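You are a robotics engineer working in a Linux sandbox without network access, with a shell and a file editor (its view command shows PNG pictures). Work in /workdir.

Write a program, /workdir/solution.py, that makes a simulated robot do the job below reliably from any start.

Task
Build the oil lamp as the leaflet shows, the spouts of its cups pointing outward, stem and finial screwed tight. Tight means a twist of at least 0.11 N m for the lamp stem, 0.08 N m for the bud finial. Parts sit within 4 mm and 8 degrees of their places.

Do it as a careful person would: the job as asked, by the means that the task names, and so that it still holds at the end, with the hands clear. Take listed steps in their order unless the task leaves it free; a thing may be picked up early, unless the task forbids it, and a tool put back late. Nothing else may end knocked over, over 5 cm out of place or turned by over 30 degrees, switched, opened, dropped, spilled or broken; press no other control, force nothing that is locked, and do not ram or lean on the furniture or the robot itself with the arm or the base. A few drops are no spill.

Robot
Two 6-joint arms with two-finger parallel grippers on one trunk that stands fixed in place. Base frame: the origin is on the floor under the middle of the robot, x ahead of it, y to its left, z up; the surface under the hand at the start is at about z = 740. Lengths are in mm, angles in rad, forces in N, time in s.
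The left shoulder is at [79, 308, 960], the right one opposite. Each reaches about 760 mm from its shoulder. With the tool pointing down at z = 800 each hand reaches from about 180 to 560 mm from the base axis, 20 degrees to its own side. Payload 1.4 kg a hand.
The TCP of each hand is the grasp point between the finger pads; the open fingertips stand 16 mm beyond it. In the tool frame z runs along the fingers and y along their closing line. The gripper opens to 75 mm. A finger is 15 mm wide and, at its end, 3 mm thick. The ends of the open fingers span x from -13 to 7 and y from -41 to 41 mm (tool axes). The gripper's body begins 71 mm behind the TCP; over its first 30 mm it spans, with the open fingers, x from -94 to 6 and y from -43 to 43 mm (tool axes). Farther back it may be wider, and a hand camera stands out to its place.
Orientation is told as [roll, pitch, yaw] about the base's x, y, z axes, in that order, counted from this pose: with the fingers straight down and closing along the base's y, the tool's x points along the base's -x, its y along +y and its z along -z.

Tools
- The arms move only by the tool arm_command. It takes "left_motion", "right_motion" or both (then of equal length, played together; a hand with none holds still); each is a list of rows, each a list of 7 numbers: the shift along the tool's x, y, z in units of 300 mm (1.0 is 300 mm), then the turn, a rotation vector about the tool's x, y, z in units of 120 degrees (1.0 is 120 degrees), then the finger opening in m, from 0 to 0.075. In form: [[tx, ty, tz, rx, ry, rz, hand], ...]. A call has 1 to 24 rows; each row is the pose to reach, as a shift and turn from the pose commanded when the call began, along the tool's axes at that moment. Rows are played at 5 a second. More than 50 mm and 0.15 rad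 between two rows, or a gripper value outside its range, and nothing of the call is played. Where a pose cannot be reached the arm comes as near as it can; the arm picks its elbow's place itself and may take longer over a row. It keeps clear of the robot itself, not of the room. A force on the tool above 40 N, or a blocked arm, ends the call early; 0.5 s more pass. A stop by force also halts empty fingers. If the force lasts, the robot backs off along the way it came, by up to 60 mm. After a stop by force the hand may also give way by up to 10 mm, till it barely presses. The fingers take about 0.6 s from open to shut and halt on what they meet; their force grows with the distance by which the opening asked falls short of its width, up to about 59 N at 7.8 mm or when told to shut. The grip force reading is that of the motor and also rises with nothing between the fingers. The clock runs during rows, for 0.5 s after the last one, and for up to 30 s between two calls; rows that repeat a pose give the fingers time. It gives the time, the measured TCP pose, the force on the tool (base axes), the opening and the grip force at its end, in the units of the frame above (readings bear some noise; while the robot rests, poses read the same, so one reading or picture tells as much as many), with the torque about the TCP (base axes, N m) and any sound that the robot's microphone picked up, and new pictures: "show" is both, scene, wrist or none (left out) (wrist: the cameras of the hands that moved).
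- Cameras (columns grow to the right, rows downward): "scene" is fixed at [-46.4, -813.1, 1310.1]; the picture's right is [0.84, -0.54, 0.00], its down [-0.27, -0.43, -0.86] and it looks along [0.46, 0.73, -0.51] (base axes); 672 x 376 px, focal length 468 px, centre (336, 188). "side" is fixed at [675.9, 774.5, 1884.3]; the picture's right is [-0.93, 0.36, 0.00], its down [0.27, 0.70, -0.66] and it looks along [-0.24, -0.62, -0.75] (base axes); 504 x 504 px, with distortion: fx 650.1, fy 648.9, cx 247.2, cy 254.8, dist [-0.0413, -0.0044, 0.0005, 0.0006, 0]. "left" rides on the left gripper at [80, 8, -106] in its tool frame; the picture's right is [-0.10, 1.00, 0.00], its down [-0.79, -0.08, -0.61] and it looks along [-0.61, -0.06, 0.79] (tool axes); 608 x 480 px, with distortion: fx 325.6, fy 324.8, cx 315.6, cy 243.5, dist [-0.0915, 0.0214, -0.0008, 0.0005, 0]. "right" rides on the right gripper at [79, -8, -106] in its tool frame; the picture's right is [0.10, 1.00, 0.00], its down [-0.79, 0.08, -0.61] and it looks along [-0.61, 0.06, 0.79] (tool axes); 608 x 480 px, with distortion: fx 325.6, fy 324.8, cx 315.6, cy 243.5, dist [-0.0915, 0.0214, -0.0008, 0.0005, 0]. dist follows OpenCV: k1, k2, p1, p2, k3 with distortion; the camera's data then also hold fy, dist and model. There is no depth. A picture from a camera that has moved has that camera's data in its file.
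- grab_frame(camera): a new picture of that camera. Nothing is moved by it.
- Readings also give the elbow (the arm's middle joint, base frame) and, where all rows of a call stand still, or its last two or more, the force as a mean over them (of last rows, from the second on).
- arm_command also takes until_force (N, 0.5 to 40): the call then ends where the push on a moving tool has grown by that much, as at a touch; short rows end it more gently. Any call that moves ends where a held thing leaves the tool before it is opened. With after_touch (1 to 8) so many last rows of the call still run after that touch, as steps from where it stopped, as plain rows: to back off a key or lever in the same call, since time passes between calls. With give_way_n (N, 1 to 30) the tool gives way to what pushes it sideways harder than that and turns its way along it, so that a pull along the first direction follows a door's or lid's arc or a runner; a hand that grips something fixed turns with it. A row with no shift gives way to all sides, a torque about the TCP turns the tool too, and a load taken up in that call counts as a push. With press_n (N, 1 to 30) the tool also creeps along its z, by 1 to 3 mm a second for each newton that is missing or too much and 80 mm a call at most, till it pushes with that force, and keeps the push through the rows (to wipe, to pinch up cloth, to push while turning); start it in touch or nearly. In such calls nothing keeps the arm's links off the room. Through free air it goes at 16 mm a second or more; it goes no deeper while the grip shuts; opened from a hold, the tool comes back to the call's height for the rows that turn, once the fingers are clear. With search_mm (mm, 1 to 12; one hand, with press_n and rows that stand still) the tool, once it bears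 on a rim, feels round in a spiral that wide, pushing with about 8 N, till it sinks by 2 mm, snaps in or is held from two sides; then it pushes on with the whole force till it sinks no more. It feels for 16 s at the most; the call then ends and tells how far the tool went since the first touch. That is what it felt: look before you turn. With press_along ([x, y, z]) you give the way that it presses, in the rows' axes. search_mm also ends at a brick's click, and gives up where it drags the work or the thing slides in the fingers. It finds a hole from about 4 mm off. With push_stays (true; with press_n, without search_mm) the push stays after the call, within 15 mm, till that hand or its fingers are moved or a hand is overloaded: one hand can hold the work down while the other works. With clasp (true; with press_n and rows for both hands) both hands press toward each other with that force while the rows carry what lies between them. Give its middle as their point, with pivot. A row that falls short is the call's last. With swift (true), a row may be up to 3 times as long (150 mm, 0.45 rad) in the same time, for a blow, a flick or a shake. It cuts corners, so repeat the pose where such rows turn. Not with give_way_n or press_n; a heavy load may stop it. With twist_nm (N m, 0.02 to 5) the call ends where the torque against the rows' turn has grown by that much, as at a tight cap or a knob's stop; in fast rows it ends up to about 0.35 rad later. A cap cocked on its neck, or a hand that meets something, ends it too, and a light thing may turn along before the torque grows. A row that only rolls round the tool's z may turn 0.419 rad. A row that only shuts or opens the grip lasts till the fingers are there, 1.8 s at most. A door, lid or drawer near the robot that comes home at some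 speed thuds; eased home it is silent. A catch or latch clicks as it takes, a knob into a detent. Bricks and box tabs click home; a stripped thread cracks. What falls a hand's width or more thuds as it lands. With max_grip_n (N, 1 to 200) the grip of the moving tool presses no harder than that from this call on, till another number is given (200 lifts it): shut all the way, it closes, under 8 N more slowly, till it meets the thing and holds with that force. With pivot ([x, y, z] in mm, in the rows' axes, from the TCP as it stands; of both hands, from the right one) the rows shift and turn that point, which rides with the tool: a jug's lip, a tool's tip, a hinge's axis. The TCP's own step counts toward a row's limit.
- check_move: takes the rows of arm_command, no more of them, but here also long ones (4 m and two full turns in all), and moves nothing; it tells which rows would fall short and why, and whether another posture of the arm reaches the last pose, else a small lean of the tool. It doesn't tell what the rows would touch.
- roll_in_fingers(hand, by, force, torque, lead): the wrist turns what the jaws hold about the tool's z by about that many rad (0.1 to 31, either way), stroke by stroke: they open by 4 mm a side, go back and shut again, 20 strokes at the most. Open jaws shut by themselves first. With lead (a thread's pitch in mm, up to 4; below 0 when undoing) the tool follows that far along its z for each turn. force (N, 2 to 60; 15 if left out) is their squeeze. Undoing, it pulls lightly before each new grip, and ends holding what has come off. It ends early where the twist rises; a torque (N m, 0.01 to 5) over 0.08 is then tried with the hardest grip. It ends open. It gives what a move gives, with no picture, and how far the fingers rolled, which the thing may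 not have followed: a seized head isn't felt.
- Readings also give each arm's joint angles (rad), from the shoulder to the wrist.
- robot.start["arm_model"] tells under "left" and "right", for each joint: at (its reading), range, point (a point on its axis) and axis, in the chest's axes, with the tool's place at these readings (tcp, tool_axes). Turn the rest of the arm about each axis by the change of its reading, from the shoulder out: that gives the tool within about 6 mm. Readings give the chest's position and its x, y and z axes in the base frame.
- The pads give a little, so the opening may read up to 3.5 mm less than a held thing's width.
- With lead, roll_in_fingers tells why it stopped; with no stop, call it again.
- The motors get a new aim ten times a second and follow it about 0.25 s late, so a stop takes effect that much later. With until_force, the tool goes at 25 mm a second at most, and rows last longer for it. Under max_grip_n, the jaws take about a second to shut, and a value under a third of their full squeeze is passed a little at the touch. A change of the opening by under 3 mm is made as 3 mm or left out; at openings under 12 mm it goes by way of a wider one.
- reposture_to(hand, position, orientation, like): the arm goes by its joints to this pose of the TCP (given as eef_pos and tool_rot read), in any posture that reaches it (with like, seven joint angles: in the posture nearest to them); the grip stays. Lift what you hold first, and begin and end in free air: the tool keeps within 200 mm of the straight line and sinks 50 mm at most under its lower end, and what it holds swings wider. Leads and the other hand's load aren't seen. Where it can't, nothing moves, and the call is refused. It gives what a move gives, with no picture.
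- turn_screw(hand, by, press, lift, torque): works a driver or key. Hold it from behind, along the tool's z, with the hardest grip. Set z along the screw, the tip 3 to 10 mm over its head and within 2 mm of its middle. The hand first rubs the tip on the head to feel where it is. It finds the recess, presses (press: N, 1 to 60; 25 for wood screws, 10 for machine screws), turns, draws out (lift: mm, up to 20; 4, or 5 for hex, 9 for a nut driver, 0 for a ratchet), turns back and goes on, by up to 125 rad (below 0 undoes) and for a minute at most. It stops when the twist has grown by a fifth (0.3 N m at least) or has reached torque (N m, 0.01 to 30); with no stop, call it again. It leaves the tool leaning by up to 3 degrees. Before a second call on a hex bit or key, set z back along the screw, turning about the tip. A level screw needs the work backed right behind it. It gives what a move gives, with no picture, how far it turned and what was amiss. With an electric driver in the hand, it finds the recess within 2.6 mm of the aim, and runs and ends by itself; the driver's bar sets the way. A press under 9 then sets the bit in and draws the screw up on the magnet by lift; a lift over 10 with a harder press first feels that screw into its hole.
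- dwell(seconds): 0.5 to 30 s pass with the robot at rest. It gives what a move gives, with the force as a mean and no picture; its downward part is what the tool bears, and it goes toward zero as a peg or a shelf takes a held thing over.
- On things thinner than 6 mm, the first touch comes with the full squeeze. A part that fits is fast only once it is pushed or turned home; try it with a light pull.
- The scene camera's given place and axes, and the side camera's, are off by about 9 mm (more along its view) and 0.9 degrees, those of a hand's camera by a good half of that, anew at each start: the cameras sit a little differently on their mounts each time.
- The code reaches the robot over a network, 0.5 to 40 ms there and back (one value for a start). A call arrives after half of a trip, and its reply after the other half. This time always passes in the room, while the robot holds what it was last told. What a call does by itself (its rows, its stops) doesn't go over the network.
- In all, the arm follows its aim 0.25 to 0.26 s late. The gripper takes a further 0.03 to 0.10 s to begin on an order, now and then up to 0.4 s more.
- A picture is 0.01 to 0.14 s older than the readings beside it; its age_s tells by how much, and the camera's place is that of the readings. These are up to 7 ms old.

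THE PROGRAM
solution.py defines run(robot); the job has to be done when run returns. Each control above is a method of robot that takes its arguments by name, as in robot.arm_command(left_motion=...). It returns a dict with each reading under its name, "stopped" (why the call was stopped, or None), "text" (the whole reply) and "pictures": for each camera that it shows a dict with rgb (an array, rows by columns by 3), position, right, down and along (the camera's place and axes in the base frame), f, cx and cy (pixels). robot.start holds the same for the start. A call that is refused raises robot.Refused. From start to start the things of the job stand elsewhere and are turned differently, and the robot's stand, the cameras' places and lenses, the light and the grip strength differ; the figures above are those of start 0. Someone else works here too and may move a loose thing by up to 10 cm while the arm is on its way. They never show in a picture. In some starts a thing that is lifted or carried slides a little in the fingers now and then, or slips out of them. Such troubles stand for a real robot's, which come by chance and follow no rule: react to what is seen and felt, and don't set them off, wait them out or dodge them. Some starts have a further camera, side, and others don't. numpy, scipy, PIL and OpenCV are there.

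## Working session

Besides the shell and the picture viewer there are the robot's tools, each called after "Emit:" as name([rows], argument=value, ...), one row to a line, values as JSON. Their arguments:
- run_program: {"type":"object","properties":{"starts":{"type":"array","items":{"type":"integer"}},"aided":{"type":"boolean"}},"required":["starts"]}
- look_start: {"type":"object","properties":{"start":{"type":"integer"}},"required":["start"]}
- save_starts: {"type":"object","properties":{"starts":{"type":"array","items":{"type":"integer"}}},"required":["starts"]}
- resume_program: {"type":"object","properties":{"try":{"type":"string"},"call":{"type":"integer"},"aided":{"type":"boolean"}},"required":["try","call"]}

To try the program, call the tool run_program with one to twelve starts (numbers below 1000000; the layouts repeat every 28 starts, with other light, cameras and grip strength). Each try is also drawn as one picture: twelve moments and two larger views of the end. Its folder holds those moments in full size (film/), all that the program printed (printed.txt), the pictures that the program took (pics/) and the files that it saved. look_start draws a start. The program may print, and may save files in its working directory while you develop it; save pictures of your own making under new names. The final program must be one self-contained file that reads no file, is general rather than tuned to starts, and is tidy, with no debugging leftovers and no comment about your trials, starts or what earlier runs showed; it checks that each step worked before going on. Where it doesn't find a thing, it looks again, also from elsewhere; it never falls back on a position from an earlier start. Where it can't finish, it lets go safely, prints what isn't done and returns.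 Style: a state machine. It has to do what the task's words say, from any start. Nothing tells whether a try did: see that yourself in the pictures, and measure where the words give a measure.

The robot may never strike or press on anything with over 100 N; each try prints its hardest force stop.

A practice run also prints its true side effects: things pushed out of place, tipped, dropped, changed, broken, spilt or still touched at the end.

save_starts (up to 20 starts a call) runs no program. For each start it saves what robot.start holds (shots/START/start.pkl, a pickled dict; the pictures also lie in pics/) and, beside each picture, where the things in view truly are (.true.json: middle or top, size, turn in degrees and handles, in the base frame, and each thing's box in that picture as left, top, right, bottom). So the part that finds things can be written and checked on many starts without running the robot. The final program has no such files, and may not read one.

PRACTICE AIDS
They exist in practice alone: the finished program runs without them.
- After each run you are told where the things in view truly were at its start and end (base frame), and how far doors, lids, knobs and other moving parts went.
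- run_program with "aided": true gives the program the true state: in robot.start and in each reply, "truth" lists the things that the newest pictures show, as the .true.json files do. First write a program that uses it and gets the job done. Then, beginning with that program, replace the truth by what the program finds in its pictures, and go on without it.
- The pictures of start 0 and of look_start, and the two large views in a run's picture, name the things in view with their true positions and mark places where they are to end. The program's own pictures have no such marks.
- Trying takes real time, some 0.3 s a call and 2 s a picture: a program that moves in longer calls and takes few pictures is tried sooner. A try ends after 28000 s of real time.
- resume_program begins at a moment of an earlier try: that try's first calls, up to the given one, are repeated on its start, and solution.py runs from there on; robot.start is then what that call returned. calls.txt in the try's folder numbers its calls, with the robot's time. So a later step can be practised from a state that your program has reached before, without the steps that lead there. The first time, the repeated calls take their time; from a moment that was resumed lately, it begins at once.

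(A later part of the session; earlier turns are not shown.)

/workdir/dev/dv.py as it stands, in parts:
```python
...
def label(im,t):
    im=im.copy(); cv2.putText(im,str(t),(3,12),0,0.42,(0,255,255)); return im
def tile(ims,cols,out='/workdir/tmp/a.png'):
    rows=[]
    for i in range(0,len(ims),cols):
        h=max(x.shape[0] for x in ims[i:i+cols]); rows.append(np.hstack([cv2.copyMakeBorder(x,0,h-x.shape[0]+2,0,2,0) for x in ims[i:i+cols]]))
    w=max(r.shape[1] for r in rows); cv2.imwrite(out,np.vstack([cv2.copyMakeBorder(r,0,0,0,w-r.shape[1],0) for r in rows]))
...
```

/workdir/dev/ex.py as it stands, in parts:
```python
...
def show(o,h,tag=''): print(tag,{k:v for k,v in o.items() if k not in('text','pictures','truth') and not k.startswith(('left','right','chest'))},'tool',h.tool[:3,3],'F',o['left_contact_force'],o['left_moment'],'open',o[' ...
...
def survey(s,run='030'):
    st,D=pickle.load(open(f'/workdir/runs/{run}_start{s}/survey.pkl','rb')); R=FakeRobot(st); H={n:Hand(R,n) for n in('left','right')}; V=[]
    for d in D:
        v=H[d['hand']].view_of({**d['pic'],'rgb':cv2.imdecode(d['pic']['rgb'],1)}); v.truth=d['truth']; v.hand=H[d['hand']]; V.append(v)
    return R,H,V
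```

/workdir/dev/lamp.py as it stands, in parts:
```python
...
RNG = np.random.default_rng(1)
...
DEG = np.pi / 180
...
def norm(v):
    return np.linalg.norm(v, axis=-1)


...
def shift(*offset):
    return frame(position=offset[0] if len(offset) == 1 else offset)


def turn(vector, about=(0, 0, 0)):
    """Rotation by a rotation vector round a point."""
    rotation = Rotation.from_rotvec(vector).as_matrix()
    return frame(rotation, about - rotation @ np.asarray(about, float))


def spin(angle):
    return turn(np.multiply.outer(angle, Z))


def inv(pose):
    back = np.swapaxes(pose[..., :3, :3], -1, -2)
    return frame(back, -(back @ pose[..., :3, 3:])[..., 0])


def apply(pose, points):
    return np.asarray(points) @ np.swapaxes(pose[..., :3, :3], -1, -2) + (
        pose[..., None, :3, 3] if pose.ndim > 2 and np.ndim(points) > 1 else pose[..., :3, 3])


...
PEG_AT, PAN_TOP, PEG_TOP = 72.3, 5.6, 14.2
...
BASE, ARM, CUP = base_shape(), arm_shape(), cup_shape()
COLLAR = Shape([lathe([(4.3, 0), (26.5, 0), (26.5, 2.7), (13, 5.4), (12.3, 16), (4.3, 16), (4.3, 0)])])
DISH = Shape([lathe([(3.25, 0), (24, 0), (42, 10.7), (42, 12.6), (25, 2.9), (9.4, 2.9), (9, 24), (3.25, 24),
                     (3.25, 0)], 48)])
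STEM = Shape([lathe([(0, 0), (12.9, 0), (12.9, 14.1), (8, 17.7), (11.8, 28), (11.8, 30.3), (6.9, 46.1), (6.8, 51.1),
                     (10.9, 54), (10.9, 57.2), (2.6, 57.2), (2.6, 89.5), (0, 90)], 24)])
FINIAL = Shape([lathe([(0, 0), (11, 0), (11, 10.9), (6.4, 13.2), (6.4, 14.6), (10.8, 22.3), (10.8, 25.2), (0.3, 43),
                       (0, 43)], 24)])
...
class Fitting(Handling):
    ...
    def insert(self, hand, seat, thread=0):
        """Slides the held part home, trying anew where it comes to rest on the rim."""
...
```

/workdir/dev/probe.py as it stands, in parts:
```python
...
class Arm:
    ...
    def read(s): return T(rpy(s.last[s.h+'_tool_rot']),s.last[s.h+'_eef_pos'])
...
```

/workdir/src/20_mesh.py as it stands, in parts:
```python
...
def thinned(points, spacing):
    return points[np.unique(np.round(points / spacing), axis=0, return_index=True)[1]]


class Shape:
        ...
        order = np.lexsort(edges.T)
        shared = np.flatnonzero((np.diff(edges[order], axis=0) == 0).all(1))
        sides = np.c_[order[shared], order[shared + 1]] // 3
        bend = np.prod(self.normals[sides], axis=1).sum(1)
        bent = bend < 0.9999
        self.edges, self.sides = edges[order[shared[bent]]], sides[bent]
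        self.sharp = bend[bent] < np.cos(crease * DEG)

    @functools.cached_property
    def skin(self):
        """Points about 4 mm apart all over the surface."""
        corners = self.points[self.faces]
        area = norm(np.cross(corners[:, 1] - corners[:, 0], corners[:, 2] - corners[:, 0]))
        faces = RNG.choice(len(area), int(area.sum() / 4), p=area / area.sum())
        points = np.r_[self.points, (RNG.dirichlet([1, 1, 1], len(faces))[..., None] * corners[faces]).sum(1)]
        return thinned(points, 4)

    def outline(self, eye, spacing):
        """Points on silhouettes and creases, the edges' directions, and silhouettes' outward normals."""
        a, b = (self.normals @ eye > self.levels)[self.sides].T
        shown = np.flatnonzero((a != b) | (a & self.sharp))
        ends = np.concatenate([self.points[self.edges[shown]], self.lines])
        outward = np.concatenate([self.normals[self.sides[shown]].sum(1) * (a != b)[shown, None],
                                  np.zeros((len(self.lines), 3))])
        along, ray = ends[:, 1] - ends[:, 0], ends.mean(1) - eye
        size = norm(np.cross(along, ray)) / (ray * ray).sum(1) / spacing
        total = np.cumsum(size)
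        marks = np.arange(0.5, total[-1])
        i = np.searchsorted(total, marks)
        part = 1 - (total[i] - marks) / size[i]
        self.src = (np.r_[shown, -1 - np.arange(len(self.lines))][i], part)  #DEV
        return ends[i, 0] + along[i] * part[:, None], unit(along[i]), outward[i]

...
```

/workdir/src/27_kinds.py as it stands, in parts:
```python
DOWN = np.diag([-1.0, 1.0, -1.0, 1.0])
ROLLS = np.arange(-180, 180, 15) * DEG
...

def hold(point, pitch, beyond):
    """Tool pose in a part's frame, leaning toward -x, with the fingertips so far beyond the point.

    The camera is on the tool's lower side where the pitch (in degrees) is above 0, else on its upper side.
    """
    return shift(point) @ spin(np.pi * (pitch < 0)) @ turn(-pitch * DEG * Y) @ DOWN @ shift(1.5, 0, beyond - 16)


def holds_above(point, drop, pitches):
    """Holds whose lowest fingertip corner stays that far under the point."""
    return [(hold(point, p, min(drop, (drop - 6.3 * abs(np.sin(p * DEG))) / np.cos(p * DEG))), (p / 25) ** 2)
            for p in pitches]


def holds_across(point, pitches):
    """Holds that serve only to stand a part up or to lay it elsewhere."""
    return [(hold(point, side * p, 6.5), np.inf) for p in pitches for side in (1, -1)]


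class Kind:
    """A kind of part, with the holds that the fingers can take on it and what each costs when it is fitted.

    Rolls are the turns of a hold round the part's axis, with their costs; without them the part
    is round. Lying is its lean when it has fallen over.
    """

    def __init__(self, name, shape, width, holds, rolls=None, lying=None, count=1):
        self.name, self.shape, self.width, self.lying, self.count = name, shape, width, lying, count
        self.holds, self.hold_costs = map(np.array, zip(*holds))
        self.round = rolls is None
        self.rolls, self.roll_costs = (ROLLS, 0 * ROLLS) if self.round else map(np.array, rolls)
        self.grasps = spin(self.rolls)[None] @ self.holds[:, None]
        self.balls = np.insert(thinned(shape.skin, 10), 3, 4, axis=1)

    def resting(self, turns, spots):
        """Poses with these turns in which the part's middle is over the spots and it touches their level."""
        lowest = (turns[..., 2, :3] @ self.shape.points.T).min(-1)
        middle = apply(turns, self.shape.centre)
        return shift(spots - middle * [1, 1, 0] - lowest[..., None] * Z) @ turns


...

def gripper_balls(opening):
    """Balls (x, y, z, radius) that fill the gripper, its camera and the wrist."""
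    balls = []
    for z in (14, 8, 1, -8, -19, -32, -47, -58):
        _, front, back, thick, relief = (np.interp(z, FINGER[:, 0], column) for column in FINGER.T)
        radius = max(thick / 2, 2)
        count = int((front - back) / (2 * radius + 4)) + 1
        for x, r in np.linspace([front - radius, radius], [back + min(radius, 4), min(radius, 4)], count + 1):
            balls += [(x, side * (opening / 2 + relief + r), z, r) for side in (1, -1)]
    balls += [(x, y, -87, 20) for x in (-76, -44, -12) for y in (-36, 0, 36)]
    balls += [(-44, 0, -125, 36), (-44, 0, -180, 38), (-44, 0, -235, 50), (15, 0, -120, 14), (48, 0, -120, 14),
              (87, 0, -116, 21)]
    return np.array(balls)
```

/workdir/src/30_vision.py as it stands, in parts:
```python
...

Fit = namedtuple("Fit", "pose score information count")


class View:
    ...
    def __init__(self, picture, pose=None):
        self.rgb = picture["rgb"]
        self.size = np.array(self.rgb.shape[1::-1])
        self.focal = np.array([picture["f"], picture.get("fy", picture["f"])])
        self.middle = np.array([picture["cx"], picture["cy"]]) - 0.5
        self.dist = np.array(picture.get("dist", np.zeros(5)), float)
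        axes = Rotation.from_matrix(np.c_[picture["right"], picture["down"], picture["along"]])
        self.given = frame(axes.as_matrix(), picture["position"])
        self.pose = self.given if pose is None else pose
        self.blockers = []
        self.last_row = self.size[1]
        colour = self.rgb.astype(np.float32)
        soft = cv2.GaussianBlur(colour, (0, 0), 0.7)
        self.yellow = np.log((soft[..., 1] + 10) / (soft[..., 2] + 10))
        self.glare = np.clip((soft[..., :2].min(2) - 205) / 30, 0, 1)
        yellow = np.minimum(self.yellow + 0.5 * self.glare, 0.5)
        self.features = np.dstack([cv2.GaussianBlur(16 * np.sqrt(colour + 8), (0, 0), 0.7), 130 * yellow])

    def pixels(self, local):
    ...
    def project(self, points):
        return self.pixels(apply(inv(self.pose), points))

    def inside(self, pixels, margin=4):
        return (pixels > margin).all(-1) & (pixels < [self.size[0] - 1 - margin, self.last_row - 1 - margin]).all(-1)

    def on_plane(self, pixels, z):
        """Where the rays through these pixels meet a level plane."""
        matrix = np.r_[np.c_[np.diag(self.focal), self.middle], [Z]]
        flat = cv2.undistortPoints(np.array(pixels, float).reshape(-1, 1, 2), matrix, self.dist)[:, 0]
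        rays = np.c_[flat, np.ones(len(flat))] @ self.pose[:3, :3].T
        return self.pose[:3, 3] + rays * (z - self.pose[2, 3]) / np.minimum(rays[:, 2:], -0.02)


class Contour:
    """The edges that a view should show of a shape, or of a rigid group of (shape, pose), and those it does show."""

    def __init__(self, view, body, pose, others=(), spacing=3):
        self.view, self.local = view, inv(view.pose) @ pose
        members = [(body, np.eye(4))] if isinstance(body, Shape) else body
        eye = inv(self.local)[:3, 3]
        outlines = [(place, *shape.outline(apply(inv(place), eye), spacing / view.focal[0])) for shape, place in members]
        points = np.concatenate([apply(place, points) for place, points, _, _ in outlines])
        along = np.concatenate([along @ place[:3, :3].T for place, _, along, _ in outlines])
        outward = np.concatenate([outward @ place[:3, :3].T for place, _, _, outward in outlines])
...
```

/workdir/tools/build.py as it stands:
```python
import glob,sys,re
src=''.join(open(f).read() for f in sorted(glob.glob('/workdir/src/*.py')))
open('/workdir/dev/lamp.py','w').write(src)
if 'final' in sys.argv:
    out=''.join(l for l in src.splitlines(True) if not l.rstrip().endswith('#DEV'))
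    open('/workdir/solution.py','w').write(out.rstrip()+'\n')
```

```bash
cd /workdir && python - <<'E'
p='src/27_kinds.py'; s=open(p).read()
a=s.index('def hold(point'); b=s.index('def gripper_balls')
s=s[:a]+'''def hold(point, pitch, beyond):
    """Tool pose in a part's frame, leaning toward -x, with the fingertips so far beyond the point.

    The camera is on the tool's lower side where the pitch (in degrees) is above 0, else on its upper side.
    """
    return shift(point) @ spin(np.pi * (pitch < 0)) @ turn(-pitch * DEG * Y) @ DOWN @ shift(1.5, 0, beyond - 16)


def holds_above(point, width, drop, pitches):
    """Holds whose lowest fingertip corner stays that far under the point: (pose, width, cost in fitting)."""
    return [(hold(point, p, min(drop, (drop - 6.3 * abs(np.sin(p * DEG))) / np.cos(p * DEG))), width, (p / 25) ** 2)
            for p in pitches]


def holds_across(point, width, pitches):
    """Holds that serve only to stand a part up or to lay it elsewhere."""
    return [(hold(point, side * p, 6.5), width, np.inf) for p in pitches for side in (1, -1)]


def pan_holds():
    """Holds across an arm's pan, for an arm that lies on its side."""
    return [(shift(PEG_AT, 0, 4.6) @ spin(way * np.pi / 2) @ hold((0, 0, 0), side * p, 5), 22,
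             (p / 25) ** 2 if p < 50 else np.inf) for p in (32, 39, 46, 62, 78, 100) for side in (1, -1) for way in (1, -1)]


def tipped(*leans):
    return turn(np.multiply.outer(leans, Y) * DEG)


class Kind:
    """A kind of part, with the holds that the fingers can take on it.

    Rests are the turns in which it can be set down, and falls those in which it may be found besides.
    Rolls are the turns of a hold round the part's axis, with their costs; without them the part is round.
    """

    def __init__(self, name, shape, holds, rests=(), falls=(), rolls=None, count=1):
        self.name, self.shape, self.count = name, shape, count
        self.holds, self.widths, self.hold_costs = map(np.array, zip(*holds))
        self.width = self.widths.max()
        self.rests, self.falls = np.reshape(rests, (-1, 4, 4)), np.reshape(falls, (-1, 4, 4))
        self.round = rolls is None
        self.rolls, self.roll_costs = (ROLLS, 0 * ROLLS) if self.round else map(np.array, rolls)
        self.grasps = spin(self.rolls)[None] @ self.holds[:, None]
        self.balls = np.insert(thinned(shape.skin, 10), 3, 4, axis=1)

    def resting(self, turns, spots):
        """Poses with these turns in which the part's middle is over the spots and it touches their level."""
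        lowest = (turns[..., 2, :3] @ self.shape.points.T).min(-1)
        middle = apply(turns, self.shape.centre)
        return shift(spots - middle * [1, 1, 0] - lowest[..., None] * Z) @ turns


PITCHES, ACROSS = (0, 5, 10, 15, 20, 25, 30, 38), (42, 45, 48, 70, 90, 110)
BASES = Kind("base", BASE, holds_above((0, 0, 70), 60, 8, PITCHES))
ARMS = Kind("arm", ARM, holds_above((5.5, 0, 6), 8.2, 4.5, PITCHES + (46,)) + pan_holds(),
            turn(np.outer([1, -1], X) * 78.5 * DEG) @ tipped(-2.5), tipped(-10), ([0.0], [0.0]), 5)
COLLARS = Kind("collar", COLLAR, holds_above((0, 0, 14), 25, 7.5, PITCHES + (-15, 46)), tipped(0), tipped(180))
DISHES = Kind("dish", DISH, holds_above((0, 0, 18), 18.3, 11, PITCHES + (-15, 46)), tipped(0), tipped(165))
CUPS = Kind("cup", CUP, holds_above((0, 0, 24), 42, 11, PITCHES + (-15, -30, -38)) + holds_across((0, 0, 23), 42, (48, 65, 90)),
            tipped(0, 62), [*tipped(62) @ spin(np.array([-45, 45, -100, 100, 180]) * DEG), *tipped(180)],
            (ROLLS, 0.3 * np.sin(ROLLS) ** 2 + 8 * np.sin(ROLLS) ** 8), 5)
STEMS = Kind("stem", STEM, holds_above((0, 0, 29), 23.6, 10, (0, 8, 16, 24)) + holds_across((0, 0, 29), 23.6, ACROSS),
             tipped(0, 92.7))
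FINIALS = Kind("finial", FINIAL, holds_above((0, 0, 17), 22, 13, (0, 8, 16, 24)) + holds_across((0, 0, 21), 22, ACROSS),
               tipped(0, 90))
LOOSE_KINDS = (ARMS, COLLARS, STEMS, CUPS, DISHES, FINIALS)


'''+s[b:]
open(p,'w').write(s)

p='src/20_mesh.py'; s=open(p).read()
a=s.index('    @functools.cached_property\n    def skin'); b=s.index('    def outline')
s=s[:a]+'''    def scatter(self, spacing):
        """Points about that far apart all over the surface."""
        corners = self.points[self.faces]
        area = norm(np.cross(corners[:, 1] - corners[:, 0], corners[:, 2] - corners[:, 0]))
        faces = RNG.choice(len(area), int(4 * area.sum() / spacing ** 2), p=area / area.sum())
        points = np.r_[self.points, (RNG.dirichlet([1, 1, 1], len(faces))[..., None] * corners[faces]).sum(1)]
        return thinned(points, spacing)

    @functools.cached_property
    def skin(self):
        return self.scatter(4 if self.radius < 150 else 10)

    @functools.cached_property
    def fine_skin(self):
        return self.scatter(2)

'''+s[b:]
open(p,'w').write(s)

p='src/30_vision.py'; s=open(p).read()
s=s.replace('''        self.yellow = np.log((soft[..., 1] + 10) / (soft[..., 2] + 10))
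        self.glare = np.clip((soft[..., :2].min(2) - 205) / 30, 0, 1)
        yellow = np.minimum(self.yellow + 0.5 * self.glare, 0.5)
        self.features = np.dstack([cv2.GaussianBlur(16 * np.sqrt(colour + 8), (0, 0), 0.7), 130 * yellow])
''','''        self.red, self.yellow = (np.log((soft[..., k] + 10) / (soft[..., k + 1] + 10)) for k in (0, 1))
        self.light = soft[..., 1]
        yellow = np.minimum(self.yellow + 0.5 * np.clip((self.light - 205) / 30, 0, 1), 0.5)
        self.features = np.dstack([cv2.GaussianBlur(16 * np.sqrt(colour + 8), (0, 0), 0.7), 130 * yellow])
''')
s=s.replace('''

class Contour:''','''
    def silhouette(self, shapes):
        """Mask of the pixels that these (shape, pose) cover."""
        mask = np.zeros(self.light.shape, np.uint8)
        for shape, pose in shapes:
            local = apply(inv(self.pose) @ pose, shape.points)
            facing = shape.normals @ apply(inv(pose), self.pose[:3, 3]) > shape.levels
            faces = shape.faces[facing & (local[shape.faces, 2] > 20).all(1)]
            for corners in np.round(4 * self.pixels(local)).clip(-1e5, 1e5).astype(np.int32)[faces]:
                cv2.fillConvexPoly(mask, corners, 1, shift=2)
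        return mask > 0

    @functools.cached_property
    def materials(self):
        felt = (self.red > 0.27) & (self.yellow < 0.1) & (self.light > 35)
        yellow = self.yellow - (np.median(self.yellow[felt]) + 0.02 if felt.sum() > 5000 else 0)
        hidden = grown(self.silhouette(self.blockers), 4)
        hidden[self.last_row:] = True
        white = (self.light > 150) & (yellow < 0.13) & (self.red < 0.13)
        bright = (yellow > 0.33) & (self.light > 40) | (yellow - self.red > 0.15) & (yellow > 0.2)
        return Materials(*(mask & ~hidden for mask in (felt, white, bright, (yellow > 0.13) | white)), hidden)

    def ground_of(self, mask, z, stride=3):
        """Points on a level plane that the mask's pixels show."""
        pixels = np.argwhere(mask[::stride, ::stride])[:, ::-1] * stride
        return self.on_plane(pixels, z) if len(pixels) else np.zeros((0, 3))

    def sample(self, mask, points):
        """The mask's values where these points show; False outside the picture."""
        pixels = self.project(points)
        columns, rows = np.round(pixels.clip(0, self.size - 1)).astype(int).T
        return mask[rows, columns] & self.inside(pixels)


def grown(mask, pixels):
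    disc = cv2.getStructuringElement(cv2.MORPH_ELLIPSE, (2 * abs(pixels) + 1,) * 2)
    return (cv2.dilate if pixels > 0 else cv2.erode)(mask.astype(np.uint8), disc) > 0


def blobs(mask, least):
    """The mask's connected pieces of at least so many pixels, the largest first."""
    _, labels, stats, _ = cv2.connectedComponentsWithStats(mask.astype(np.uint8))
    return [labels == k + 1 for k in np.argsort(-stats[1:, 4]) if stats[k + 1, 4] >= least]


class Contour:''')
s=s.replace('''Fit = namedtuple("Fit", "pose score information count")
''','''Fit = namedtuple("Fit", "pose score information count")
Materials = namedtuple("Materials", "felt white brass yellowish hidden")
''')
open(p,'w').write(s)
E
python tools/build.py; python - <<'E'
import sys; sys.path.insert(0,'/workdir/dev')
from ex import *
print([inv(r)[:3,2] for r in ARMS.rests])
ims=[]
for s,ii in ((0,(4,9,12)),(7,(5,11,14)),(12,(4,9,12)),(18,(5,12,15)),(19,(8,12,14))):
    R,H,V=survey(s)
    for i in ii:
        v=V[i]; m=v.materials; im=v.rgb[:,:,::-1]//3
        im[m.felt]=(0,0,120); im[m.white]=255; im[m.brass]=(0,200,255); im[m.brass&(v.yellow-v.red>.15)]=(0,255,0); im[m.hidden]=(90,0,0)
        ims.append(label(cv2.resize(im[:345],None,fx=.7,fy=.7,interpolation=cv2.INTER_AREA),f'{s}/{i}'))
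tile(ims,3)
E
```

```text
[array([0.01, 0.98, 0.2 ]), array([ 0.01, -0.98,  0.2 ])]
```

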